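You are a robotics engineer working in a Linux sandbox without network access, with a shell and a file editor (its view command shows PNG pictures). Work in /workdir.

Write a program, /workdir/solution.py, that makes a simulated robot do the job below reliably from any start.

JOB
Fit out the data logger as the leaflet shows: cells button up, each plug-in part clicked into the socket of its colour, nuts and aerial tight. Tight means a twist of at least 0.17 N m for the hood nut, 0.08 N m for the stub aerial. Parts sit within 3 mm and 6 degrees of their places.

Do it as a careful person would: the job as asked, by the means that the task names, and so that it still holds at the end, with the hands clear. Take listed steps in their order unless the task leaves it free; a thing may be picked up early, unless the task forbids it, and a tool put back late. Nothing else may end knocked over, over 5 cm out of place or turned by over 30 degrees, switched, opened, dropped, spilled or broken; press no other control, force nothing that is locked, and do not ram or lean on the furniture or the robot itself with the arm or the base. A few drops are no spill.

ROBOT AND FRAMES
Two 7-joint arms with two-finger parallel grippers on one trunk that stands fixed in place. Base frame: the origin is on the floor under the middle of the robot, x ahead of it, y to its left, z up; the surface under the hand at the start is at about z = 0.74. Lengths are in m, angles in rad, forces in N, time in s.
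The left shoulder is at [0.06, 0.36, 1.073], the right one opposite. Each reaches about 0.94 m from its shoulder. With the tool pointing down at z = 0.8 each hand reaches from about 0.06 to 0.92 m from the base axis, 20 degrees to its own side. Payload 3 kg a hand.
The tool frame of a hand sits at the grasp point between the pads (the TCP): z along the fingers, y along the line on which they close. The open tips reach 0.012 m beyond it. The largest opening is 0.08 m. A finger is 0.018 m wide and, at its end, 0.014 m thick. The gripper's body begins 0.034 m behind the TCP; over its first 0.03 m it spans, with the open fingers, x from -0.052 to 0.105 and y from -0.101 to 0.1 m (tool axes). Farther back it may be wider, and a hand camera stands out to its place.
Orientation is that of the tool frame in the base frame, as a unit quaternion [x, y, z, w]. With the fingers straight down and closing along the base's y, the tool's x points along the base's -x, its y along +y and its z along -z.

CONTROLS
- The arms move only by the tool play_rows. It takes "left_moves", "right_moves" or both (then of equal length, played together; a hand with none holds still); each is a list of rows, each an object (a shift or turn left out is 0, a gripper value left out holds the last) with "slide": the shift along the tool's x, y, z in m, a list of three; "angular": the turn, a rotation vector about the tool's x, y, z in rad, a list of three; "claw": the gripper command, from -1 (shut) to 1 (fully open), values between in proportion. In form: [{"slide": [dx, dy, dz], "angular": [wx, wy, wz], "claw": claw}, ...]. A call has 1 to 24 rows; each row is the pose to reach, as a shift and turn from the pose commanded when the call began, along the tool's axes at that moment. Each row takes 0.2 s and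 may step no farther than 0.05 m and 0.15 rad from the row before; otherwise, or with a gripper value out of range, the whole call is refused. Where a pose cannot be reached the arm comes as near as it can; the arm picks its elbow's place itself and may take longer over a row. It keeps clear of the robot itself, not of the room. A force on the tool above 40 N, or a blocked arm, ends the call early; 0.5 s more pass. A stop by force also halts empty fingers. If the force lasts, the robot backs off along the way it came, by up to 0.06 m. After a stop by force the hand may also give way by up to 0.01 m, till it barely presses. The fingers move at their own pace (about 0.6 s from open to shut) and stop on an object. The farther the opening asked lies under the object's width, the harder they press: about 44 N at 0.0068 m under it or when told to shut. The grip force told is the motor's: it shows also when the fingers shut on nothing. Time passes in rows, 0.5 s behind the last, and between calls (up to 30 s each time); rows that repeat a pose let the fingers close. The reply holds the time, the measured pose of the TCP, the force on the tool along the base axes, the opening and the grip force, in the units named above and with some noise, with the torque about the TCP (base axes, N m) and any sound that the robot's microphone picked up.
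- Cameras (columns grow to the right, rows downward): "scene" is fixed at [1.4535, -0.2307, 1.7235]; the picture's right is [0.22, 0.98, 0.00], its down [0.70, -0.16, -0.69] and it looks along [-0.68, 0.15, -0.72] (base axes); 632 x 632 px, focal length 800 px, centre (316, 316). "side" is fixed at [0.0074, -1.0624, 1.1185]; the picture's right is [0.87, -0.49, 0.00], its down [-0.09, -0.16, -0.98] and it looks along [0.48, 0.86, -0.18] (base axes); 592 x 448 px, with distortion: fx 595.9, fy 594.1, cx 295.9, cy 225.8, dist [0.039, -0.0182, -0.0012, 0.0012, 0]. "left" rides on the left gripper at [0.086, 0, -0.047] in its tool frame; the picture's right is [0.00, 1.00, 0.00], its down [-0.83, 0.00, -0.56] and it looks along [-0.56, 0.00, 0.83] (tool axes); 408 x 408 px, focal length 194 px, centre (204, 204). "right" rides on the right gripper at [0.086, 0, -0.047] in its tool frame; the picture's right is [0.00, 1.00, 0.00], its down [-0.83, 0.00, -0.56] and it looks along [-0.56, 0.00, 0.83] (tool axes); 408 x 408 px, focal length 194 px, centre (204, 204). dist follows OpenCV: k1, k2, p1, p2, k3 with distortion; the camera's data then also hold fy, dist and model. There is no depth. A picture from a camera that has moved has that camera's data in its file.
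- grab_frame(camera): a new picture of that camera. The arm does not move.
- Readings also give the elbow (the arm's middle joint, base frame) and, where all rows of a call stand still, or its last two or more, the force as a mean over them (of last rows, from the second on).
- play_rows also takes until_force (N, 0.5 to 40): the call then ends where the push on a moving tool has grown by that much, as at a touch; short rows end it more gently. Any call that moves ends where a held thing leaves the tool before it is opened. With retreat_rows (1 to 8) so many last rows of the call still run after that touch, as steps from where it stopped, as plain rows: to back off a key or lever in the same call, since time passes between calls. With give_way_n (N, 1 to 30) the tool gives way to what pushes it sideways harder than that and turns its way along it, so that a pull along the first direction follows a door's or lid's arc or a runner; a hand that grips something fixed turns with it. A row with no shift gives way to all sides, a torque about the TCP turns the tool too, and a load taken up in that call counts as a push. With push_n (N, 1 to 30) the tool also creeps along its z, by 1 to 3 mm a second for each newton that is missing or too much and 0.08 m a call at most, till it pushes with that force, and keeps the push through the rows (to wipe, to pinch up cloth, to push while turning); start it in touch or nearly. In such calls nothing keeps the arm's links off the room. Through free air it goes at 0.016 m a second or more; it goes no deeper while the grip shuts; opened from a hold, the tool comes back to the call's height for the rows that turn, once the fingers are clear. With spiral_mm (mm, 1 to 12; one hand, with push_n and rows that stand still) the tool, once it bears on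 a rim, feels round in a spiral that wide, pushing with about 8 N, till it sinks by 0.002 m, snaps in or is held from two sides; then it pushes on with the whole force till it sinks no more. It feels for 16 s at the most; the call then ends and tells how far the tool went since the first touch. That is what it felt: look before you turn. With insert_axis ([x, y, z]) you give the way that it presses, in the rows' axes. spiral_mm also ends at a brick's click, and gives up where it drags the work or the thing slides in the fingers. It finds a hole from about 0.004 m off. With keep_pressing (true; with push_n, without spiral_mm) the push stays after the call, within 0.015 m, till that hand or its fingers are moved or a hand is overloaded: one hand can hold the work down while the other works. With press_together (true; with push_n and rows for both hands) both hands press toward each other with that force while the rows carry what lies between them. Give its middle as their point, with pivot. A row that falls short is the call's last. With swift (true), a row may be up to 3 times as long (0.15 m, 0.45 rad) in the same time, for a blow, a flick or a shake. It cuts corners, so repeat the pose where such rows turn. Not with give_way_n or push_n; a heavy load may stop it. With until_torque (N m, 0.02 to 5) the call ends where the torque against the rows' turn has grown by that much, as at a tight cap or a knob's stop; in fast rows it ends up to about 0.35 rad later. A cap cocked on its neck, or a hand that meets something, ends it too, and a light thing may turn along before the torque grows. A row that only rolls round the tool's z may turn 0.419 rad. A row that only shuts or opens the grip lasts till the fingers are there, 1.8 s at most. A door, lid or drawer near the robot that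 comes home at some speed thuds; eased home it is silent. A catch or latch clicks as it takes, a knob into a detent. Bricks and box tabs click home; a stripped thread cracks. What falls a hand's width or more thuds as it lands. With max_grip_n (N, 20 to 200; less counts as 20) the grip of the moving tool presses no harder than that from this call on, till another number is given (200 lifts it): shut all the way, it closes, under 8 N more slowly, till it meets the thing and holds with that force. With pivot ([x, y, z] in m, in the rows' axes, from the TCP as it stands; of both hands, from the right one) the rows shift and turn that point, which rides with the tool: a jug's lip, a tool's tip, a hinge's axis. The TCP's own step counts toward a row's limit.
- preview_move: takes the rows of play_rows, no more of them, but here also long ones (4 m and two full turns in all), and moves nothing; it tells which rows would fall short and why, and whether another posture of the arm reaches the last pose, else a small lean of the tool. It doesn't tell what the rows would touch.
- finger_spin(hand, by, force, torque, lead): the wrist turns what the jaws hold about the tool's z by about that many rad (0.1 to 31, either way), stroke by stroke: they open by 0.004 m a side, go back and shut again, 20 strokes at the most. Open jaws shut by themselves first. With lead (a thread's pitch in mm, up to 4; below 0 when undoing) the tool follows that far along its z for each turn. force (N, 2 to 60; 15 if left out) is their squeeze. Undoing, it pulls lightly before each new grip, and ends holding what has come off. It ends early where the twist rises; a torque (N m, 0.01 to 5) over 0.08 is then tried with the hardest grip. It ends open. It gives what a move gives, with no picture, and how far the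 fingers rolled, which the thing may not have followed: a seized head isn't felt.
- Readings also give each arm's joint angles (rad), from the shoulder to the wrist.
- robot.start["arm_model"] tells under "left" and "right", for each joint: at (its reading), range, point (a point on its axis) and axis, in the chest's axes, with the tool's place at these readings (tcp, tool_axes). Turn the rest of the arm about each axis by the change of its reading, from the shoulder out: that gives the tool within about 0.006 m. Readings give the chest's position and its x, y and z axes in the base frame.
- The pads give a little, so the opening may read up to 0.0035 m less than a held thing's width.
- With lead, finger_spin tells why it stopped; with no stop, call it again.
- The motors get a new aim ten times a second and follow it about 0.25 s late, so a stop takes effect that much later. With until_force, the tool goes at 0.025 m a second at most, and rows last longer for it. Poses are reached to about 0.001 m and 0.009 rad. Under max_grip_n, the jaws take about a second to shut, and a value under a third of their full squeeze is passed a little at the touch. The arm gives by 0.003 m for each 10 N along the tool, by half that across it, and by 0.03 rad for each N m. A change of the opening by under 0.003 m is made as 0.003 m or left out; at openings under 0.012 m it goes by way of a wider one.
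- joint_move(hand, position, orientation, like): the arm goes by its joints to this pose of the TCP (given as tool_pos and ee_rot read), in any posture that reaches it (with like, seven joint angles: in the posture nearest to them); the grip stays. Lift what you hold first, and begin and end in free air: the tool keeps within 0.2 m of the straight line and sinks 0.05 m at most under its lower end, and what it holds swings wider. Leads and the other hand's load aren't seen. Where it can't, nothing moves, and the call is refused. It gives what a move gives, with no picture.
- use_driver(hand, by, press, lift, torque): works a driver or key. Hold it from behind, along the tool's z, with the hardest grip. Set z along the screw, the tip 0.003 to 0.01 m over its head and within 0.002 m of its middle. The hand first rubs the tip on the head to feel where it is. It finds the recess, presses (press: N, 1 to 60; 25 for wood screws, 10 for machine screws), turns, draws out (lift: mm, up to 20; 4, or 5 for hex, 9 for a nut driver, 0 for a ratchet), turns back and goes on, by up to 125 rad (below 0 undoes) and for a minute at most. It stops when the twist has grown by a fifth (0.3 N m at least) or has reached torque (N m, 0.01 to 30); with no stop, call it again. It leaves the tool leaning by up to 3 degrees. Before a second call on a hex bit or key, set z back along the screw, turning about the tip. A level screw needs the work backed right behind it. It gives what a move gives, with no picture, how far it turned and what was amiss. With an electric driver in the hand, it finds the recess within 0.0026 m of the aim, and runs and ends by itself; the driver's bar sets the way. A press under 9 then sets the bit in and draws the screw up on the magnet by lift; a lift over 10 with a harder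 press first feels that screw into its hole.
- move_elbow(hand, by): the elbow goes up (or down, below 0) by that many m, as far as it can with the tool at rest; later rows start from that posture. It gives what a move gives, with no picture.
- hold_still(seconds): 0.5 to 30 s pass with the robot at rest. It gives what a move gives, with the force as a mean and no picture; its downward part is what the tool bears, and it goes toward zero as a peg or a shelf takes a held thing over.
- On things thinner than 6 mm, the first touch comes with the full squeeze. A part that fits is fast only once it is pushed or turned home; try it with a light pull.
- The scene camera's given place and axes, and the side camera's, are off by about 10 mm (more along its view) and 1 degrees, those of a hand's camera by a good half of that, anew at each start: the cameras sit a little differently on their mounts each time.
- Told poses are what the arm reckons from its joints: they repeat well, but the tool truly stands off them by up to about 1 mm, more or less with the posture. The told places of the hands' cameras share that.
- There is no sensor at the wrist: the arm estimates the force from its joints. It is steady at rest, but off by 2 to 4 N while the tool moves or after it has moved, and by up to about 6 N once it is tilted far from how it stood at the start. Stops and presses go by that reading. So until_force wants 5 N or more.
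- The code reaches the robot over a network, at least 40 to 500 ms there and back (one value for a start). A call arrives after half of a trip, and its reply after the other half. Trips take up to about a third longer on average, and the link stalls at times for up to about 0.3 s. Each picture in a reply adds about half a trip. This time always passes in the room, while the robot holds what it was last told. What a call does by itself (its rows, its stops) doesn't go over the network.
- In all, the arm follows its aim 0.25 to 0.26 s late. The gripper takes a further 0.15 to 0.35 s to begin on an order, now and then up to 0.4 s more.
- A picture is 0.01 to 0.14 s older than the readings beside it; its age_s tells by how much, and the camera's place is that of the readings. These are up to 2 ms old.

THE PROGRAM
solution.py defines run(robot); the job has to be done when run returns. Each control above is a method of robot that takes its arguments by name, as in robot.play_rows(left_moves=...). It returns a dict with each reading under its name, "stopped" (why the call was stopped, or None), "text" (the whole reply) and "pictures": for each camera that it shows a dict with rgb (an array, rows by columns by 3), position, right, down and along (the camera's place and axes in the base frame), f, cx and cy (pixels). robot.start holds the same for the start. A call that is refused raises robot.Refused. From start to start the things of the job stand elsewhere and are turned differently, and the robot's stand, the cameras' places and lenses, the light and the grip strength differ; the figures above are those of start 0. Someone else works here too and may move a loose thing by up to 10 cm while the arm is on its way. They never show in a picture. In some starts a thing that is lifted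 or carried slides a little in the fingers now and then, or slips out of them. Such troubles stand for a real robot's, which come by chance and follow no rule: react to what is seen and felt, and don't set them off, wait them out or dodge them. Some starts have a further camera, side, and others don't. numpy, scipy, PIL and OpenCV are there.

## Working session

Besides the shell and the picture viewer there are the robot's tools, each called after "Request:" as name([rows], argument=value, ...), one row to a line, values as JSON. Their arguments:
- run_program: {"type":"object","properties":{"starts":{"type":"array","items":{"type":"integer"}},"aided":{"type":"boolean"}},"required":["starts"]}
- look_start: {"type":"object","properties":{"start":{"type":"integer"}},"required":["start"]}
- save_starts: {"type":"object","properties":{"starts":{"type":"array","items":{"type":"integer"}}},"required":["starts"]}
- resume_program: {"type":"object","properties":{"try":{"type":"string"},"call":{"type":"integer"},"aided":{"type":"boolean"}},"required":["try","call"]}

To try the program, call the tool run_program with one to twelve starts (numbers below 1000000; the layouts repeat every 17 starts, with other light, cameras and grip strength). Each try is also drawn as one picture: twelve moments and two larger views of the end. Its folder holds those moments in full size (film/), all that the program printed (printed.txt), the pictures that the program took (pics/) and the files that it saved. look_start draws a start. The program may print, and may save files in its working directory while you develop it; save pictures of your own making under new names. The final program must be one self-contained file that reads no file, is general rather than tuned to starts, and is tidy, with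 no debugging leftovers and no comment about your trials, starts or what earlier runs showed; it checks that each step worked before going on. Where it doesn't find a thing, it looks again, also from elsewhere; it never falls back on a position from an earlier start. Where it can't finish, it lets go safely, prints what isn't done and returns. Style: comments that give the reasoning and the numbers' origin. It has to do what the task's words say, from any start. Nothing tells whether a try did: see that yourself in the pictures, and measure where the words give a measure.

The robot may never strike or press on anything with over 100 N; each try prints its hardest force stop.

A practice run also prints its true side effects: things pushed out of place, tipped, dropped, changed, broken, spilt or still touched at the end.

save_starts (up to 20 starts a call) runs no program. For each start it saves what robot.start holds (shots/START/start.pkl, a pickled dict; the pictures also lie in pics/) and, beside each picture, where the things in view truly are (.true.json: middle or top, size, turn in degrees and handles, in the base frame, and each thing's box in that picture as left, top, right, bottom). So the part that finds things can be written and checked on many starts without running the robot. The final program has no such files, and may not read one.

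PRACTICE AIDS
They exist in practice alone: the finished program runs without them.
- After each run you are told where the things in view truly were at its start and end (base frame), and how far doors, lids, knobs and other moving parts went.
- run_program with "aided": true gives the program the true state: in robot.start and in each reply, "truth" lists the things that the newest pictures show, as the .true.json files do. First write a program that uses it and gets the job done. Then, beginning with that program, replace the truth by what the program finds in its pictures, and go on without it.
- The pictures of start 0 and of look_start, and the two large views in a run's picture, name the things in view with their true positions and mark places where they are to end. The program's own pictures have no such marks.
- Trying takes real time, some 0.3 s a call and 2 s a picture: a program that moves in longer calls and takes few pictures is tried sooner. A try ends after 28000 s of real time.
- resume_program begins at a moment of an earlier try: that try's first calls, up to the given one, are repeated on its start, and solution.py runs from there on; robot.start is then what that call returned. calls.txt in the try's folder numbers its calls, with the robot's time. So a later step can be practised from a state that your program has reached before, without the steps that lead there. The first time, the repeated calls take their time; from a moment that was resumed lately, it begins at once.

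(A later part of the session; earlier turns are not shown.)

```bash
cd /workdir && wc -l src/*.py && cat src/a_maths.py src/b_solids.py
```

```text
    93 src/a_maths.py
   181 src/b_solids.py
   152 src/c_kit.py
   177 src/d_vision.py
   224 src/e_arms.py
    55 src/f_calib.py
   355 src/g_search.py
   282 src/h_plans.py
   254 src/i_shop.py
   375 src/j_job.py
  2148 total
import itertools
from contextlib import suppress
from functools import cached_property, lru_cache, partial

import cv2
import numpy as np
from scipy.spatial.transform import Rotation

MM = 0.001
DEG = np.pi / 180
X, Y, Z = np.eye(3)


# ---------------------------------------------------------------- rigid motions

def unit(v):
    return v / (np.linalg.norm(v, axis=-1, keepdims=True) + 1e-12)


def turn(vector):
    """Rotation matrix of a rotation vector."""
    return cv2.Rodrigues(np.asarray(vector, float))[0]


def turn_of(matrix):
    """Rotation vector of a rotation matrix."""
    return Rotation.from_matrix(matrix[:3, :3]).as_rotvec()


def frame(place=(0, 0, 0), axes=None):
    pose = np.eye(4)
    pose[:3, 3] = place
    if axes is not None:
        pose[:3, :3] = axes
    return pose


def shift(x=0.0, y=0.0, z=0.0):
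    return frame((x, y, z))


def spin(vector):
    return frame(axes=turn(vector))


def inverse(pose):
    return frame(-pose[:3, :3].T @ pose[:3, 3], pose[:3, :3].T)


def carry(pose, points):
    return np.asarray(points) @ pose[:3, :3].T + pose[:3, 3]


def nudged(pose, step):
    """The pose shifted by step[:3] and turned about its own origin by step[3:], in base axes."""
    return frame(pose[:3, 3] + step[:3], turn(step[3:]) @ pose[:3, :3])


def difference(goal, pose):
    """The step that nudges pose onto goal."""
    return np.r_[goal[:3, 3] - pose[:3, 3], turn_of(goal[:3, :3] @ pose[:3, :3].T)]


def distance(a, b):
    return np.linalg.norm(a[:3, 3] - b[:3, 3])


def angle_between(a, b):
    return np.arccos(np.clip(unit(a) @ unit(b), -1, 1))


def swing(a, b):
    """The least rotation that takes direction a to direction b."""
    return turn(unit(np.cross(a, b)) * angle_between(a, b))


def heading(v):
    return np.arctan2(v[1], v[0])


def wrapped(angle):
    return (angle + np.pi) % (2 * np.pi) - np.pi


# Fingers down, closing along the base's y, the hand camera on the robot's side.
DOWN = np.diag([-1.0, 1.0, -1.0])


def hand_pose(place, yaw=0.0, pitch=0.0):
    """A downward hand; positive pitch turns its camera toward looking straight down."""
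    return frame(place, turn(yaw * Z) @ turn(pitch * Y) @ DOWN)




# ---------------------------------------------------------------- solids and shapes

class Solid:
    """A convex piece between two outlines with equally many corners (given in mm).

    A mark is only the upper outline, such as the rim of a hole. A plain solid takes up room,
    but its edges are not looked for.
    """

    def __init__(self, lower, upper, colour, smooth=False, plain=False, mark=False):
        self.lower, self.upper = np.array(lower, float) * MM, np.array(upper, float) * MM
        self.colour, self.smooth, self.plain, self.mark = colour, smooth, plain, mark
        self.corners = np.vstack([self.lower, self.upper])
        self.middle = self.corners.mean(0)
        self.radius = np.linalg.norm(self.corners - self.middle, axis=1).max()
        along = np.roll(self.lower, -1, 0) - self.lower
        cap = np.cross(along[0], along[1])
        normals = unit(np.vstack([np.cross(along, self.upper - self.lower), cap, cap]))
        on_face = np.vstack([self.lower, self.lower[0], self.upper[0]])
        outward = np.sign(np.sum(normals * (on_face - self.middle), 1))
        self.normals = normals * outward[:, None]
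        self.offsets = np.sum(self.normals * on_face, 1)

    def edges(self):
        """Each edge as (from, to, one face, other face, only seen as a silhouette)."""
        n = len(self.lower)
        for i in range(n):
            j = (i + 1) % n
            yield self.upper[i], self.upper[j], i, n + 1, False
            if not self.mark:
                yield self.lower[i], self.lower[j], i, n, False
                yield self.lower[i], self.upper[i], i, (i - 1) % n, self.smooth

    def skin(self, spacing):
        """Points spread over the faces, each with its normal and the area it stands for."""
        n = len(self.lower)
        quads = [(self.lower[i], self.lower[(i + 1) % n], self.upper[i], self.upper[(i + 1) % n], i)
                 for i in range(n)]
        for face, rim in ((n, self.lower), (n + 1, self.upper)):
            hub = rim.mean(0)
            quads += ([(hub, hub, rim[i], rim[(i + 2) % n], face) for i in range(0, n, 2)]
                      if self.smooth else [(rim[0], rim[1], rim[3], rim[2], face)])
        for a, b, c, d, face in quads:
            for v in spread(np.linalg.norm(c - a), spacing):
                left, right = a + v * (c - a), b + v * (d - b)
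                across = spread(np.linalg.norm(right - left), spacing)
                count = len(across) * len(spread(np.linalg.norm(c - a), spacing))
                area = np.linalg.norm(np.cross(right - left, c - a)) / count
                for u in across:
                    yield np.r_[left + u * (right - left), self.normals[face], area]

    def gap(self, points):
        """How far the points lie outside (below 0: inside); a little short near corners."""
        return (points @ self.normals.T - self.offsets).max(-1)

    def hides(self, points, eye):
        """Which points lie behind or inside this solid, as seen from the eye."""
        height = points @ self.normals.T - self.offsets + 0.25 * MM
        rate = (eye - points) @ self.normals.T
        crossing = -height / np.where(abs(rate) < 1e-12, 1e-12, rate)
        enters = np.where(rate < 0, crossing, 0).max(1)
        leaves = np.where(rate >= 0, crossing, 1).min(1)
        return leaves > np.maximum(enters, 0)


def spread(length, spacing):
    """Fractions of a length, evenly spread and about that far apart."""
    count = max(1, round(length / spacing))
    return (np.arange(count) + 0.5) / count


def box(x, y, z, colour, at=(0, 0), foot=None, foot_at=None, **flags):
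    """A block x by y from z[0] up to z[1]; foot is its lower outline where that differs."""
    def outline(size, middle, height):
        return [(middle[0] + i * size[0] / 2, middle[1] + j * size[1] / 2, height)
                for i, j in ((-1, -1), (1, -1), (1, 1), (-1, 1))]
    return Solid(outline(foot or (x, y), foot_at or at, z[0]), outline((x, y), at, z[1]),
                 colour, **flags)


def rod(diameter, z, colour, at=(0, 0), foot=None, **flags):
    """An upright cylinder, or a cone where the foot's diameter differs."""
    angles = np.arange(20) * np.pi / 10

    def outline(d, height):
        r = d / 2 * 1.006  # a 20-sided outline then lies as much outside the circle as inside
        return np.c_[at[0] + r * np.cos(angles), at[1] + r * np.sin(angles), np.full(20, height)]
    return Solid(outline(foot or diameter, z[0]), outline(diameter, z[1]), colour,
                 smooth=True, **flags)


def sphere_directions(count):
    """Evenly spread directions, along a golden-angle spiral."""
    heights = 1 - 2 * (np.arange(count) + 0.5) / count
    angles, radii = np.arange(count) * np.pi * (3 - 5 ** 0.5), np.sqrt(1 - heights ** 2)
    return np.c_[radii * np.cos(angles), radii * np.sin(angles), heights]


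DIRECTIONS = sphere_directions(300)


class Shape:
    """A rigid thing made of solids, with points along its edges and over its skin."""

    def __init__(self, solids, spacing=3 * MM):
        self.solids, self.spacing = [s for s in solids if not s.mark], spacing
        self.corners = np.vstack([s.corners for s in self.solids])
        self.middle = (self.corners.min(0) + self.corners.max(0)) / 2
        self.radius = np.linalg.norm(self.corners - self.middle, axis=1).max()
        rows = [np.r_[a + t * (b - a), unit(b - a), solid.normals[one], solid.normals[other],
                      smooth, np.linalg.norm(b - a) / len(spread(np.linalg.norm(b - a), spacing / 2))]
                for solid in solids if not solid.plain
                for a, b, one, other, smooth in solid.edges()
                for t in spread(np.linalg.norm(b - a), spacing / 2)]
        rows = np.reshape(rows, (-1, 14))
        self.points, self.tangents, self.one, self.other = np.split(rows[:, :12], 4, axis=1)
        self.smooth, self.lengths = rows[:, 12] > 0, rows[:, 13]

    def gap(self, points):
        return np.min([s.gap(points) for s in self.solids], 0)

    def hides(self, points, eye):
        hidden = np.zeros(len(points), bool)
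        sight = unit(points - eye)
        for solid in self.solids:
            to_middle = solid.middle - eye
            near = to_middle @ to_middle - (sight @ to_middle) ** 2 < solid.radius ** 2
            if near.any():
                hidden[near] |= solid.hides(points[near], eye)
        return hidden

    def visible_edges(self, eye):
        """Indices of the edge points seen from the eye, and which of them are silhouette."""
        sight = eye - self.points
        one, other = np.sum(sight * self.one, 1) > 0, np.sum(sight * self.other, 1) > 0
        seen = np.flatnonzero(np.where(self.smooth, one != other, one | other))
        seen = seen[~self.hides(self.points[seen], eye)]
        return seen, (one != other)[seen]

    @cached_property
    def skin(self):
        """Outer surface: points, normals, areas and indices into COLOURS."""
        rows = np.array([np.r_[row, list(COLOURS).index(solid.colour)] for solid in self.solids
                         for row in solid.skin(self.spacing)])
        rows = rows[self.gap(rows[:, :3] + 0.1 * MM * rows[:, 3:6]) > 0]
        return rows[:, :3], rows[:, 3:6], rows[:, 6], rows[:, 7].astype(int)

    @cached_property
    def bulk(self):
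        """Enough points of the shape to tell where it touches down."""
        points = self.skin[0]
        return np.vstack([self.corners, points[::1 + len(points) // (300 if self.radius > 50 * MM else 20)]])

    @cached_property
    def aspects(self):
        """What shows from each of DIRECTIONS, so that many poses can be scored at once.

        Gives a sample of skin points and one of edge points, with the area and the length that
        each point of them stands for.
        """
        points, normals, areas, _ = self.skin
        count, aspects = 64, []
        for direction in DIRECTIONS:
            eye = self.middle + direction * max(0.15, 2 * self.radius)
            shown = np.maximum(np.sum(unit(eye - points) * normals, 1), 0) * areas
            shown[self.hides(points, eye)] = 0
            seen, outline = self.visible_edges(eye)
            # Edges between two faces of one colour are often too faint to count fully.
            lengths = np.zeros(len(self.points))
            lengths[seen] = self.lengths[seen] * np.where(outline, 1, 0.4) * np.linalg.norm(
                np.cross(self.tangents[seen], direction), axis=1)
            aspects.append((evenly(shown, count), shown.sum() / count,
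                            evenly(lengths, count), lengths.sum() / count))
        return [np.array(column) for column in zip(*aspects)]


def evenly(weights, count):
    """Picks so many indices, each as often as its weight deserves."""
    return np.searchsorted(np.cumsum(weights), (np.arange(count) + 0.5) / count * weights.sum())
```

```bash
cd /workdir && cat src/c_kit.py src/d_vision.py
```

```text
# ---------------------------------------------------------------- the kit and the hand
# All sizes are in mm, measured in close-up pictures. The kit's frame lies on the mat under the
# middle of the base, x toward the leaflet. A part's z is its axis, upward when it is fitted.

CUPS = [(36, y) for y in (80, 40, 0, -40)]
RING = (36, -80)
STUDS = [(0, 111), (0, -111)]
MAT_THICKNESS = 10 * MM

BASE = Shape(
    [box(144, 260, (0, 8), "white", plain=True)]
    + [box(14, 262, (0, 14), "white", (x, 0), plain=True) for x in (-73, 73)]
    + [box(160, 14, (0, 14), "white", (0, y), plain=True) for y in (-131, 131)]
    + [rod(33.8, (8, 22.8), "black", at) for at in CUPS]
    + [rod(27, (22, 22.8), "black", at, mark=True) for at in CUPS]
    + [rod(27.5, (8, 19), "orange", RING), rod(20.6, (18, 19), "orange", RING, mark=True)]
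    + [box(47.6, 9.6, (8, 19.2), "black", (-32, y)) for y in (-91, 0, 91)]
    + [rod(4, (19, 25), "silver", (-18, y), plain=True) for y in (-91, 91)]
    + [rod(12, (8, 69), "silver", at) for at in STUDS]
    + [rod(5.8, (69, 85.5), "silver", at) for at in STUDS], spacing=5 * MM)

# Empty holders for the plug-in parts.
HOLDERS = Shape([box(12.5, length, (0, 9), "silver", at) for at, length in (
    ((-75, -210), 17.4), ((-75, -255), 17.4), ((-75, -300), 20.4), ((-20, -210), 17.4),
    ((-20, -255), 14.4), ((-20, -300), 17.4), ((35, -255), 26.4))])
# The two bars on which the board lies at first.
RACK = Shape([box(44, 12, (0, 12), "silver", (147, y), plain=True) for y in (-60, 60)])
MAT = box(318, 718, (-10, 0), "mat", (35.5, 0))
TABLE = box(730, 1230, (-40, -10), "table", (-35, 75))
# The leaflet leans back by 30 degrees; slabs stand in for its slope.
LEAFLET = Shape([box(200, 430, (-10, top), "white", (313 + 0.577 * below, 0), plain=True)
                 for below, top in itertools.pairwise([*range(-10, 90, 4), *range(90, 271, 20)])])
# Other things lie on the table beyond the hood, so the hands keep 10 cm above it there.
ASIDE = box(810, 300, (-10, 90), "table", (-5, 550))
# So they do above the bench to the table's right, and they keep off the posts of the shelf.
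SURROUNDINGS = Shape([ASIDE, box(700, 500, (-10, 190), "table", (-655, -865)),
                      *(box(70, 70, (-10, 700), "table", (375, y)) for y in (-535, 675))])

# Each socket's place along the board and its length, from the board's middle.
SOCKETS = {"red": (72, 17.4), "yellow": (49, 17.4), "white": (26, 17.4), "blue": (3, 17.4),
           "pink": (-19, 14.4), "black": (-42, 20.2), "silver": (-70, 26.3)}
SOCKET_X, SOCKET_TOP = -6, 11.2
CHIPS = [(-55.5, 12), (-9.5, 20), (30, 8), (60, 12)]
FINGER_REACH, FINGER_HALF = 12 * MM, 9 * MM


@lru_cache(maxsize=None)
def hand_shape(opening):
    """The hand in its tool frame, at an opening given in whole tenths of a millimetre."""
    solids = [box(42, 202, (-112, -34), "white", plain=True)]
    for side in (-1, 1):
        face = opening / 20
        solids += [box(18, 9, (-5, 10.3), "black", (0, side * (face + 4.7))),
                   box(18, 5, (-6, 12), "white", (0, side * (face + 11.6)), plain=True),
                   box(18, 6, (-24, -6), "white", (0, side * (face + 11.2)), foot=(22, 10),
                       foot_at=(0, side * (face + 21)), plain=True),
                   box(22, 16, (-34, -24), "white", (0, side * (face + 18)), plain=True)]
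    return Shape(solids)


# What its own camera can't see of the hand: a cable box, the camera, its bracket and the wrist.
HAND_BACK = Shape([box(26, 32, (-82, -45), "black", (-40, 0), plain=True),
                   box(38, 28, (-84, -45), "black", (95, 0), plain=True),
                   box(60, 12, (-98, -66), "black", (50, 0), plain=True),
                   box(96, 96, (-160, -112), "white", plain=True)])


class Kind:
    """A sort of loose part.

    Each of grips, foot and waists is a point of the part with the widths there along its x, y and
    z (0 where the pads may not close that way). A grip is where the TCP holds it to fit it. The
    foot is as far as a hand may cover it that passes it to the other. Waists will do to move it.
    It is recognised by its sign, which lies perch above the ground.
    """

    def __init__(self, name, solids, grips, foot=None, waists=None, rests=(), spacing=3 * MM,
                 sign=None, perch=0):
        self.name, self.shape = name, Shape(solids, spacing)
        self.sign, self.perch = Shape(sign) if sign else self.shape, perch * MM
        self.colour = (sign or solids)[0].colour
        self.is_round = all(solid.smooth for solid in solids)
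        self.is_large = self.shape.radius > 50 * MM
        self.is_pale = self.colour in ("white", "silver")
        self.holds = {role: np.array(stations) * MM for role, stations in
                      dict(fit=grips, give=[foot] if foot else [], move=waists or grips).items()}
        self.rests = [np.eye(3)] + [turn(np.array(rest) * DEG) for rest in rests]

    def lean(self, up):
        """The angle from the nearest way of lying still, given "up" in the part's own axes."""
        if self.is_round:
            return np.min([abs(np.arccos(np.clip(up[..., 2], -1, 1)) - np.arccos(rest[2, 2]))
                           for rest in self.rests], 0)
        return np.arccos(np.clip(np.max([abs(up @ rest[2]) for rest in self.rests], 0), -1, 1))


def station(z, widths, at=(0, 0)):
    return (*at, z), (*widths, 0, 0)[:3]


def plug_in(name, colour, width, length, tongue="black"):
    """A plug or module: a body 12 mm thick on a tongue."""
    shoulder = TONGUE - length / 2
    solids = [box(width - 0.3, 11.6, (shoulder, length / 2), colour),
              box(width - 5, 6, (-length / 2, shoulder), tongue)]
    # The fingertips, 12 mm beyond the TCP, stay 3 mm above the socket.
    return Kind(name, solids, [station(shoulder + 15, (0, 12))], station(shoulder - 1.5, (width - 5, 6)),
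                [station(TONGUE / 2, (width, 12)), station(0, (0, 0, length))],
                rests=(ON_FACE, ON_SIDE, ON_HEAD))


TONGUE = 8.4
ON_FACE, ON_SIDE, ON_HEAD = (90, 0, 0), (0, 90, 0), (180, 0, 0)
PLUGS = [plug_in(f"{colour} plug", colour, 16, 25) for colour in ("blue", "white", "yellow", "red")]
MODULES = [plug_in("radio module", "silver", 25, 36), plug_in("memory module", "black", 19, 32),
           plug_in("fuse", "pink", 13, 22, tongue="gold")]
CELL = Kind("cell", [rod(26, (-25, 10.3), "purple"), rod(26, (10.3, 21.5), "white"),
                     rod(24, (21.5, 22.5), "white", foot=26), rod(8, (22.5, 25), "silver")],
            [station(21, (26,))], station(3, (26,)),
            [station(0, (26, 0, 50)), station(12, (26,)), station(-12, (26,))], rests=(ON_FACE, ON_HEAD))
CANISTER = Kind("desiccant canister", [rod(19.8, (-18, 9.7), "orange"), rod(20, (9.7, 17.6), "white")],
                [station(17, (20,))], station(0, (20,)),
                [station(0, (20, 0, 36)), station(8, (20,))], rests=(ON_FACE, ON_HEAD))
NUT = Kind("nut", [rod(14.6, (-10, -1), "black"), rod(25, (-1, 9.8), "black"),
                   rod(6, (9, 9.8), "black", mark=True)],
           [station(10, (24,))], station(-2.5, (14.5,)),
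           [station(4.5, (24,)), station(0, (0, 0, 20))], rests=(ON_FACE, ON_HEAD))
AERIAL = Kind("aerial", [rod(23, (-33, -19.5), "black"), rod(16, (-19.5, -16.5), "black", foot=23),
                         rod(11.8, (-16.5, 31), "black", foot=16),
                         rod(6, (31, 34), "black", foot=11.8, plain=True)],
              [station(19, (13,))], station(2.5, (15.5,)),
              [station(-5, (15.5,)), station(8, (14,)), station(-26, (23,)), station(0.5, (0, 0, 67))],
              rests=(ON_FACE, (96, 0, 0)))
# The board is held by any of its sockets.
BOARD = Kind("circuit board",
             [box(50.4, 194, (0, 2), "green")]
             + [box(12.5, length, (2, SOCKET_TOP), colour, (SOCKET_X, y))
                for colour, (y, length) in SOCKETS.items()]
             + [box(10, length, (2, 2.3), "black", (15, y), plain=True) for y, length in CHIPS]
             + [rod(5.7, (1, 2), "black", (14, y), mark=True) for y in (-91, 91)],
             [station(16, (12.5,), (SOCKET_X, y)) for y, _ in SOCKETS.values()], spacing=4 * MM)
# The hood is held by the block on it and known by that and the white round it, as its walls
# are see-through and make poor edges.
HOOD_BLOCK = [box(24, 54.3, (65, 82.4), "black"), rod(7.5, (82.4, 92.4), "gold")]
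HOOD = Kind("hood",
            [box(144, 260, (64, 65), "white", plain=True), box(144, 260, (0, 64), "clear", plain=True),
             box(144, 260, (64, 65), "white", mark=True)]
            + HOOD_BLOCK + [rod(7.8, (64, 65), "black", at, mark=True) for at in STUDS],
            [station(79.5, (24,))], spacing=6 * MM, perch=64,
            sign=HOOD_BLOCK + [box(48, 78, (64, 65), "white", plain=True)])


# ---------------------------------------------------------------- pictures

# Each material in logarithms, against the bare table beside it: brightness, its spread,
# redness (red over green) and blueness (blue over the other two). Measured in close-ups.
COLOURS = {"mat": (-0.6, 0.16, -0.1, 0.22), "table": (-0.02, 0.1, 0, 0), "clear": (-0.5, 0.6, -0.03, 0.08),
           "white": (0.05, 0.22, 0, 0.02), "silver": (-0.25, 0.35, 0, 0.02), "black": (-1.1, 0.3, -0.01, 0.06),
           "red": (-0.5, 0.3, 0.78, -0.42), "yellow": (-0.25, 0.3, 0.12, -0.92),
           "blue": (-0.25, 0.3, -0.41, 0.56), "pink": (-0.15, 0.3, 0.46, 0.09),
           "purple": (-0.75, 0.3, 0.27, 0.48), "orange": (-0.45, 0.3, 0.42, -0.77),
           "gold": (-0.1, 0.4, 0.15, -0.6), "green": (-0.75, 0.3, -0.6, -0.05)}


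class Thing:
    """A shape at a pose in the base frame."""

    def __init__(self, shape, pose):
        self.shape, self.pose = shape, pose

    @property
    def place(self):
        return self.pose[:3, 3]

    def pieces(self):
        """The corners of each solid."""
        return [carry(self.pose, solid.corners) for solid in self.shape.solids]

    def hides(self, points, eye):
        back = inverse(self.pose)
        return self.shape.hides(carry(back, points), carry(back, eye))


def pieces_of(things):
    return [corners for thing in things for corners in thing.pieces()]


def sample(image, pixels):
    """The image's values between its pixels, for an array of rows of (column, row) pairs."""
    return cv2.remap(image, pixels.astype(np.float32), None, cv2.INTER_LINEAR,
                     borderMode=cv2.BORDER_REPLICATE)


class View:
    """A picture from a hand camera."""

    def __init__(self, arm, picture):
        self.arm = arm
        # The camera's told axes have more digits than the tool's quaternion.
        axes = told_pose(picture)[:3, :3] @ arm.told_mount[:3, :3].T
        self.tool = frame(arm.pose[:3, 3], axes)
        self.hand = Thing(hand_shape(round(arm.width * 1e4)), self.tool)
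        self.f, self.centre = picture["f"], np.array([picture["cx"], picture["cy"]]) - 0.5
        self.rgb = cv2.GaussianBlur(np.asarray(picture["rgb"], np.float32), (0, 0), 0.7)
        self.size = np.array(self.rgb.shape[1::-1])

    @property
    def camera(self):
        return self.tool @ self.arm.mount

    @property
    def eye(self):
        return self.camera[:3, 3]

    def pixels(self, local):
        """Where points given in the camera's frame show."""
        return local[..., :2] / np.maximum(local[..., 2:], 5 * MM) * self.f + self.centre

    def project(self, points):
        return self.pixels(carry(inverse(self.camera), points))

    def within(self, pixels, border=4):
        return np.all((pixels > border) & (pixels < self.size - 1 - border), -1)

    def outline(self, corners):
        """The pixel outline of a convex piece, cut off where it reaches behind the camera."""
        local = carry(inverse(self.camera), corners) - 10 * MM * Z
        ahead, behind = local[local[:, 2] > 0], local[local[:, 2] <= 0, None]
        cuts = ahead + (behind - ahead) * ahead[:, 2:] / (ahead[:, 2:] - behind[..., 2:])
        pixels = self.pixels(np.vstack([ahead, cuts.reshape(-1, 3)]) + 10 * MM * Z)
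        return cv2.convexHull(np.round(pixels).astype(np.int32)) if len(ahead) else -np.ones((3, 2), np.int32)

    def nearest_edges(self, points, tangents, reach):
        """Looks across each projected edge point for the edge in the picture.

        Gives the direction looked along, how many pixels off the edge lies and how sure it is.
        """
        pixels = self.project(points)
        along = unit(self.project(points + 0.1 * MM * tangents) - pixels)
        across = along[:, ::-1] * (-1, 1)
        steps = np.arange(-reach - 1, reach + 1.01, 0.5)
        line = pixels[:, None] + steps[:, None] * across[:, None]
        profile = sum(sample(self.rgb, line + k * along[:, None]) for k in (-1, 0, 1)) / 3
        slope = np.linalg.norm(profile[:, 2:] - profile[:, :-2], axis=2)
        # The same contrast makes a smaller step in a dark place.
        strength = slope[:, 1:-1] / (0.04 * profile[:, 2:-2].mean(2) + 4)
        peak = (slope[:, 1:-1] >= slope[:, 2:]) & (slope[:, 1:-1] > slope[:, :-2])
        merit = peak * strength / (strength + 2) * np.exp(-(steps[2:-2] / reach) ** 2)
        rows, best = np.arange(len(points)), merit.argmax(1)
        before, top, after = (slope[rows, best + k] for k in range(3))
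        fine = np.clip(0.25 * (before - after) / np.minimum(before - 2 * top + after, -1e-6), -1, 1)
        strength = strength[rows, best] * peak[rows, best]
        return across, steps[best + 2] + fine, strength ** 2 / (strength ** 2 + 1)


def edge_equations(thing, view, reach, screens):
    """For each visible edge point: its place, its pixel shift per metre, its offset and weight."""
    shape, eye = thing.shape, view.eye
    seen, outline = shape.visible_edges(carry(inverse(thing.pose), eye))
    points = carry(thing.pose, shape.points[seen])
    keep = view.within(view.project(points))
    for screen in screens:
        if screen is not thing:
            keep &= ~screen.hides(points, eye)
    seen, outline, points = seen[keep], outline[keep], points[keep]
    if not len(seen):
        return points, points, np.zeros(0), np.zeros(0)
    tangents = shape.tangents[seen] @ thing.pose[:3, :3].T
    across, offsets, sure = view.nearest_edges(points, tangents, reach)
    local = carry(inverse(view.camera), points)
    rates = np.c_[across, -np.sum(across * local[:, :2], 1) / local[:, 2]] * view.f / local[:, 2:]
    # Neighbouring points share their errors: a stretch of about six pixels counts once.
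    stretch = shape.lengths[seen] * np.linalg.norm(np.cross(tangents, unit(points - eye)), axis=1)
    weights = sure * np.where(outline, 1, 0.5) * np.minimum(stretch * view.f / local[:, 2] / 6, 1)
    return points, rates @ view.camera[:3, :3].T, offsets, weights


def robust_step(rows, offsets, weights, prior, drift, reach):
    """Least squares that discounts stray edges; prior and drift hold the unknowns near their start."""
    step = np.zeros(len(drift))
    for _ in range(6):
        trust = weights / (1 + ((offsets - rows @ step) / (0.3 * reach)) ** 2) / 0.5 ** 2
        step = np.linalg.solve(rows.T @ (rows * trust[:, None]) + prior,
                               rows.T @ (offsets * trust) - prior @ drift)
    return step


def leeway(shifts, turns, axes=np.eye(3)):
    """Information matrix of a pose that may be off by so many mm and degrees along these axes."""
    sigmas = np.r_[np.broadcast_to(shifts, 3) * MM, np.broadcast_to(turns, 3) * DEG]
    both = np.kron(np.eye(2), axes)
    return both @ np.diag(sigmas ** -2.0) @ both.T


def fit_edges(thing, views, prior, screens=(), reaches=(3, 2, 1.5), anchor=None):
    """Moves the thing until its edges lie on those in the pictures."""
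    anchor = thing.pose if anchor is None else anchor
    for reach in reaches:
        found = [edge_equations(thing, view, reach, [view.hand, *screens]) for view in views]
        points, rates, offsets, weights = map(np.concatenate, zip(*found))
        rows = np.c_[rates, np.cross(points - thing.pose[:3, 3], rates)]
        step = robust_step(rows, offsets, weights, prior, difference(thing.pose, anchor), reach)
        thing.pose = nudged(thing.pose, step)


def fit_mount(arm, base, views):
    """Fits the camera's place on the hand, and the base's pose, to the base and the pads.

    Gives how many pixels the edges are typically off afterwards.
    """
    prior = np.zeros((12, 12))
    prior[:6, :6], prior[6:, 6:] = leeway(20, (0.05, 0.05, 5)), leeway(10, 1.5)
    anchor = base.pose
    for reach in (6, 5, 4, 3, 2, 2, 1.5, 1.5):
        found = []
        for view, on_hand in itertools.product(views, (False, True)):
            thing = view.hand if on_hand else base
            points, rates, offsets, weights = edge_equations(thing, view, reach, [view.hand])
            of_base = np.c_[rates, np.cross(points - base.pose[:3, 3], rates)] * (not on_hand)
            of_mount = -np.c_[rates, np.cross(points - view.eye, rates)]
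            found.append((np.c_[of_base, of_mount @ np.kron(np.eye(2), view.tool[:3, :3])],
                          offsets, weights))
        drift = np.r_[difference(base.pose, anchor), difference(arm.mount, arm.told_mount)]
        rows, offsets, weights = map(np.concatenate, zip(*found))
        step = robust_step(rows, offsets, weights, prior, drift, reach)
        base.pose, arm.mount = nudged(base.pose, step[:6]), nudged(arm.mount, step[6:])
    return np.average(abs(offsets), weights=weights)
```

```bash
cd /workdir && cat src/e_arms.py src/f_calib.py
```

```text
# ---------------------------------------------------------------- arms

class Trouble(Exception):
    """A step went wrong in a way that a fresh look and another attempt may mend.

    Where a part has gone from its place, the trouble comes with it, at its last known pose.
    """

    def __init__(self, what, gone=None):
        super().__init__(what)
        self.gone = gone


class NoWay(Trouble):
    """The arm has not set out, as it has no clear way."""


class Refusal(NoWay):
    """The robot has refused a call."""


WIDEST = 80 * MM
TOUCH = 8          # N; the force reading wanders by up to 6 N
LEAST_BEND = 0.8   # the elbow is straight at 0.47 rad; this leaves a centimetre of reach spare


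def told_pose(picture):
    axes = np.transpose([picture["right"], picture["down"], picture["along"]])
    return frame(picture["position"], Rotation.from_matrix(axes).as_matrix())


def lean_and_yaw(pose):
    """Splits a hand's attitude into a turn about the vertical and then a lean from straight down."""
    lean = swing(-Z, pose[:3, 2])
    return turn_of(lean), heading((lean.T @ pose[:3, :3] @ DOWN)[:, 0])


def is_near(goal, pose, within):
    error = difference(goal, pose)
    return np.linalg.norm(error[:3]) < within and np.linalg.norm(error[3:]) < within / 0.12


class Arm:
    """One arm: its readings, its kinematics and its moves."""

    def __init__(self, rig, name):
        self.rig, self.name = rig, name
        self.side = 1 if name == "left" else -1
        start = rig.reading
        model = start["arm_model"][name]
        chest = frame(start["chest position"], np.transpose(start["chest axes"]))
        self.at = np.array(model["at"])
        # Near the end of the last joint the arm would swing its elbow out to help, so keep well off.
        self.lowest, self.highest = np.transpose(model["range"]) + np.outer((1, -1), [0.08] * 6 + [0.3])
        self.pivots = carry(chest, model["point"])
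        self.axes = unit(np.array(model["axis"]) @ chest[:3, :3].T)
        axes = Rotation.from_matrix(np.transpose(model["tool_axes"])).as_matrix()
        self.tool_at = chest @ frame(model["tcp"], axes)
        self.shoulder = self.pivots[1]
        self.told_mount = inverse(self.pose) @ told_pose(start["pictures"][name])
        self.mount = self.told_mount   # the camera in the tool frame, until it is calibrated
        self.light = None   # the bare table's tones in its camera
        # The part in the fingers, its pose in the tool frame and the opening when it was taken.
        self.held = self.hold = self.held_width = None

    def read(self, what):
        return np.array(self.rig.reading[f"{self.name}_{what}"])

    @property
    def pose(self):
        return frame(self.read("tool_pos"), Rotation.from_quat(self.read("ee_rot")).as_matrix())

    @property
    def width(self):
        return float(self.read("width"))

    def to_wrist(self, pose):
        return pose[:3, 3] - 0.2 * pose[:3, 2] - self.shoulder

    def wound_yaw(self, pose):
        """The hand's yaw, counted the way round that the last joint can go."""
        middle = heading(self.to_wrist(pose)) + self.side * (self.lowest[6] + self.highest[6]) / 2
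        return middle + wrapped(lean_and_yaw(pose)[1] - middle)

    def forward(self, joints):
        """The tool's pose and Jacobian at these joint angles."""
        moved, axes, pivots = np.eye(4), [], []
        for axis, pivot, angle in zip(self.axes, self.pivots, joints - self.at):
            axes.append(moved[:3, :3] @ axis)
            pivots.append(carry(moved, pivot))
            rotation = turn(axis * angle)
            moved = moved @ frame(pivot - rotation @ pivot, rotation)
        pose = moved @ self.tool_at
        return pose, np.hstack([np.cross(axes, pose[:3, 3] - pivots), axes]).T

    def solve(self, pose):
        """Joint angles for a pose with the elbow up; None if it is out of reach."""
        if np.linalg.norm(self.to_wrist(pose)) > 0.85:
            return None
        bearing = heading(self.to_wrist(pose))
        joints = np.array([-self.side * bearing, 0.2, 0, 2, 0, 1, self.side * (self.wound_yaw(pose) - bearing)])
        for _ in range(30):
            joints = np.clip(joints, self.lowest, self.highest)
            reached, jacobian = self.forward(joints)
            error = difference(pose, reached)
            if np.linalg.norm(error[:3]) < 1 * MM and np.linalg.norm(error[3:]) < 0.01:
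                return joints if joints[3] > LEAST_BEND else None
            # The third joint swings the elbow out sideways, so it is used least.
            freedom = jacobian * np.array([1, 1, 0.05, 1, 1, 1, 1])
            step = freedom.T @ np.linalg.solve(freedom @ jacobian.T + 1e-4 * np.eye(6), error)
            joints = joints + step * min(1, 0.4 / abs(step).max())
        return None

    def play(self, rows, **options):
        """Plays rows and gives why they stopped; only where options ask for a stop is that no trouble."""
        why = self.rig.call("play_rows", **{f"{self.name}_moves": rows}, **options)
        if why and not options:
            raise Trouble(why)
        return why

    def rows_to(self, goal, speed):
        way = inverse(self.pose) @ goal
        slide, angular = way[:3, 3], turn_of(way)
        # Rows take 0.2 s and may turn 0.15 rad; the first and the last are half as long.
        count = int(max(np.linalg.norm(slide) / (0.2 * speed), np.linalg.norm(angular) / 0.1)) + 1
        return [dict(slide=(t * slide).tolist(), angular=(t * angular).tolist())
                for t in np.r_[spread(min(count, 23), 1), 1]]

    def move(self, goal, speed=0.2, **options):
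        """Goes straight to a goal nearby; gives why it stopped, where options ask for a stop."""
        why = self.play(self.rows_to(goal, speed), **options)
        if not why and not is_near(goal, self.pose, 6 * MM):
            raise Trouble(f"the {self.name} arm fell short")
        return why

    def feel_to(self, goal):
        """Moves gently, and raises if the hand meets something before it is all but there."""
        if self.move(goal, until_force=TOUCH) and distance(goal, self.pose) > 2.5 * MM:
            raise Trouble(f"the {self.name} hand met something")

    def push(self, goal, force):
        """Pushes down toward the goal with a force.

        The arm yields by 0.3 mm per N, so it aims deeper. At 5 mm/s the stop's lag adds only 4 N.
        """
        deeper = shift(z=-(0.3 * force + 2) * MM) @ goal
        if not self.play(self.rows_to(deeper, 0.005), until_force=force):
            # Only a stop takes the load off by itself.
            self.play([{"slide": (inverse(deeper) @ self.pose)[:3, 3].tolist()}])

    def feel_round(self):
        """Seeks the hole under a part that stands on its rim."""
        self.play([{}] * 8, push_n=10, spiral_mm=4, insert_axis=(-self.pose[2, :3]).tolist())

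    def unwind(self):
        """Rolls the open hand till its last joint is in the middle of its range."""
        way = (self.lowest[6] + self.highest[6]) / 2 - self.read("joint angles")[6]
        self.move(self.pose @ spin(-self.side * way * Z))

    def swing_to(self, goal):
        """Goes by the joints into the elbow-up posture; over long ways, rows let the elbow drift."""
        joints = self.solve(goal)
        if joints is None:
            raise NoWay(f"the {self.name} arm can't reach so far")
        why = self.rig.call("joint_move", hand=self.name, position=goal[:3, 3].tolist(), like=joints.tolist(),
                            orientation=Rotation.from_matrix(goal[:3, :3]).as_quat().tolist())
        if why:
            raise Trouble(why)

    def withdraw(self):
        """Goes straight up in one row, as pressing may leave the commanded pose well too deep."""
        self.play([{"slide": (48 * MM * self.pose[2, :3]).tolist()}])

    def open(self, opening):
        self.held = None
        if abs(opening - self.width) > 2 * MM:
            self.play([{"claw": min(1, 2 * opening / WIDEST - 1)}])

    def release(self):
        self.open(self.width + 10 * MM)
        self.withdraw()

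    def shut(self):
        # A limit above the full squeeze takes nothing from it, but the jaws meet the part gently.
        self.play([{"claw": -1}], max_grip_n=80)

    def take(self, part, hold):
        self.held, self.hold, self.held_width = part, hold, self.width

    def check_grip(self):
        """Raises if the fingers have closed further on the held part."""
        if self.held and self.width < self.held_width - 3 * MM:
            part, self.held = self.held, None
            self.rig.call("hold_still", seconds=1)   # time enough for empty fingers to shut
            if self.width > 2 * MM:
                self.take(part, self.hold)
                raise Trouble(f"the {part.name} has twisted in the fingers")
            part.pose = self.pose @ self.hold
            raise Trouble(f"the {part.name} has left the fingers", part)


class Rig:
    """The robot: both arms and the newest readings."""

    def __init__(self, robot):
        self.robot, self.reading = robot, robot.start
        self.clicks = 0   # how many have been heard
        self.arms = [Arm(self, "left"), Arm(self, "right")]

    def call(self, control, **arguments):
        """Gives why the call was stopped, or an empty text."""
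        try:
            self.reading = getattr(self.robot, control)(**arguments)
        except self.robot.Refused as refusal:
            raise Refusal(f"{control} was refused ({refusal})") from None
        self.clicks += "snap" in self.reading["text"].partition("heard:")[2]
        for arm in self.arms:
            arm.check_grip()
        return self.reading["stopped"] or ""

    def other(self, arm):
        return self.arms[arm is self.arms[0]]


# ---------------------------------------------------------------- finding the kit

TABLE_Z = 0.74   # "about", by the task; the fit of the base may move it a little
BASE_MATCH = 0.35   # the base matches its drawing by 0.4 to 0.7, other things by 0.25 at most
PAINT = dict(mat=(60, 75, 95), white=(150, 150, 145), black=(35, 35, 35), orange=(150, 80, 30),
             silver=(130, 130, 130))   # roughly how the base's materials show, in RGB


def relief(rgb):
    """Local contrast in brightness and in blueness, which the light hardly changes."""
    logs = np.log(rgb + 8)
    both = np.dstack([logs.mean(2), 1.5 * (logs[..., 2] - logs[..., 0])])
    return np.tanh(2 * (both - cv2.GaussianBlur(both, (0, 0), 7)))


def rough_kit(view):
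    """Slides a drawing of the base over the picture, redrawn as from above; gives (match, pose)."""
    step, reach = 3 * MM, 160
    level = TABLE_Z + MAT_THICKNESS
    origin = np.array([0.65, 0.0]) - reach * step
    grid = np.dstack(np.meshgrid(*[np.arange(2 * reach)] * 2)) * step + origin
    pixels = view.project(np.dstack([grid, np.full(grid.shape[:2], level + 16 * MM)]))
    plan = sample(view.rgb, pixels)
    plan = relief(plan) * view.within(pixels, 0)[..., None]
    best = (-1, None)
    for yaw in np.arange(-30, 31, 3) * DEG:
        drawing = np.full((121, 81, 3), PAINT["mat"], np.float32)
        for solid in BASE.solids:
            corners = carry(spin(yaw * Z), solid.upper)[:, :2] / step + (40, 60)
            cv2.fillConvexPoly(drawing, np.round(corners * 8).astype(np.int32),
                               PAINT[solid.colour], shift=3)
        match = cv2.matchTemplate(plan, relief(cv2.GaussianBlur(drawing, (0, 0), 1)), cv2.TM_CCOEFF_NORMED)
        _, top, _, corner = cv2.minMaxLoc(match)
        if top > best[0]:
            best = top, frame((*origin + step * np.add(corner, (40, 60)), level), turn(yaw * Z))
    return best


def rough_mount(arm, views):
    """Shifts the camera on the hand until the dark pads lie where they show in all the views."""
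    grey = cv2.GaussianBlur(np.mean([np.log(v.rgb.mean(2) + 8) for v in views], 0), (0, 0), 1)
    view, pads = views[0], views[0].hand.shape
    seen, outline = pads.visible_edges(arm.mount[:3, 3])
    seen = seen[outline]
    outward = unit(pads.one[seen] + pads.other[seen]) * 0.8 * MM
    best = arm.mount
    for span, count in ((14 * MM, 15), (2 * MM, 9)):
        shifts = np.array(list(itertools.product(np.linspace(-span, span, count), repeat=3)))
        inside, outside = (
            sample(grey, view.pixels((points - best[:3, 3] - shifts[:, None]) @ best[:3, :3]))
            for points in (pads.points[seen] - outward, pads.points[seen] + outward))
        best = shift(*shifts[np.tanh(2 * (outside - inside)).sum(1).argmax()]) @ best
    arm.mount = best
```

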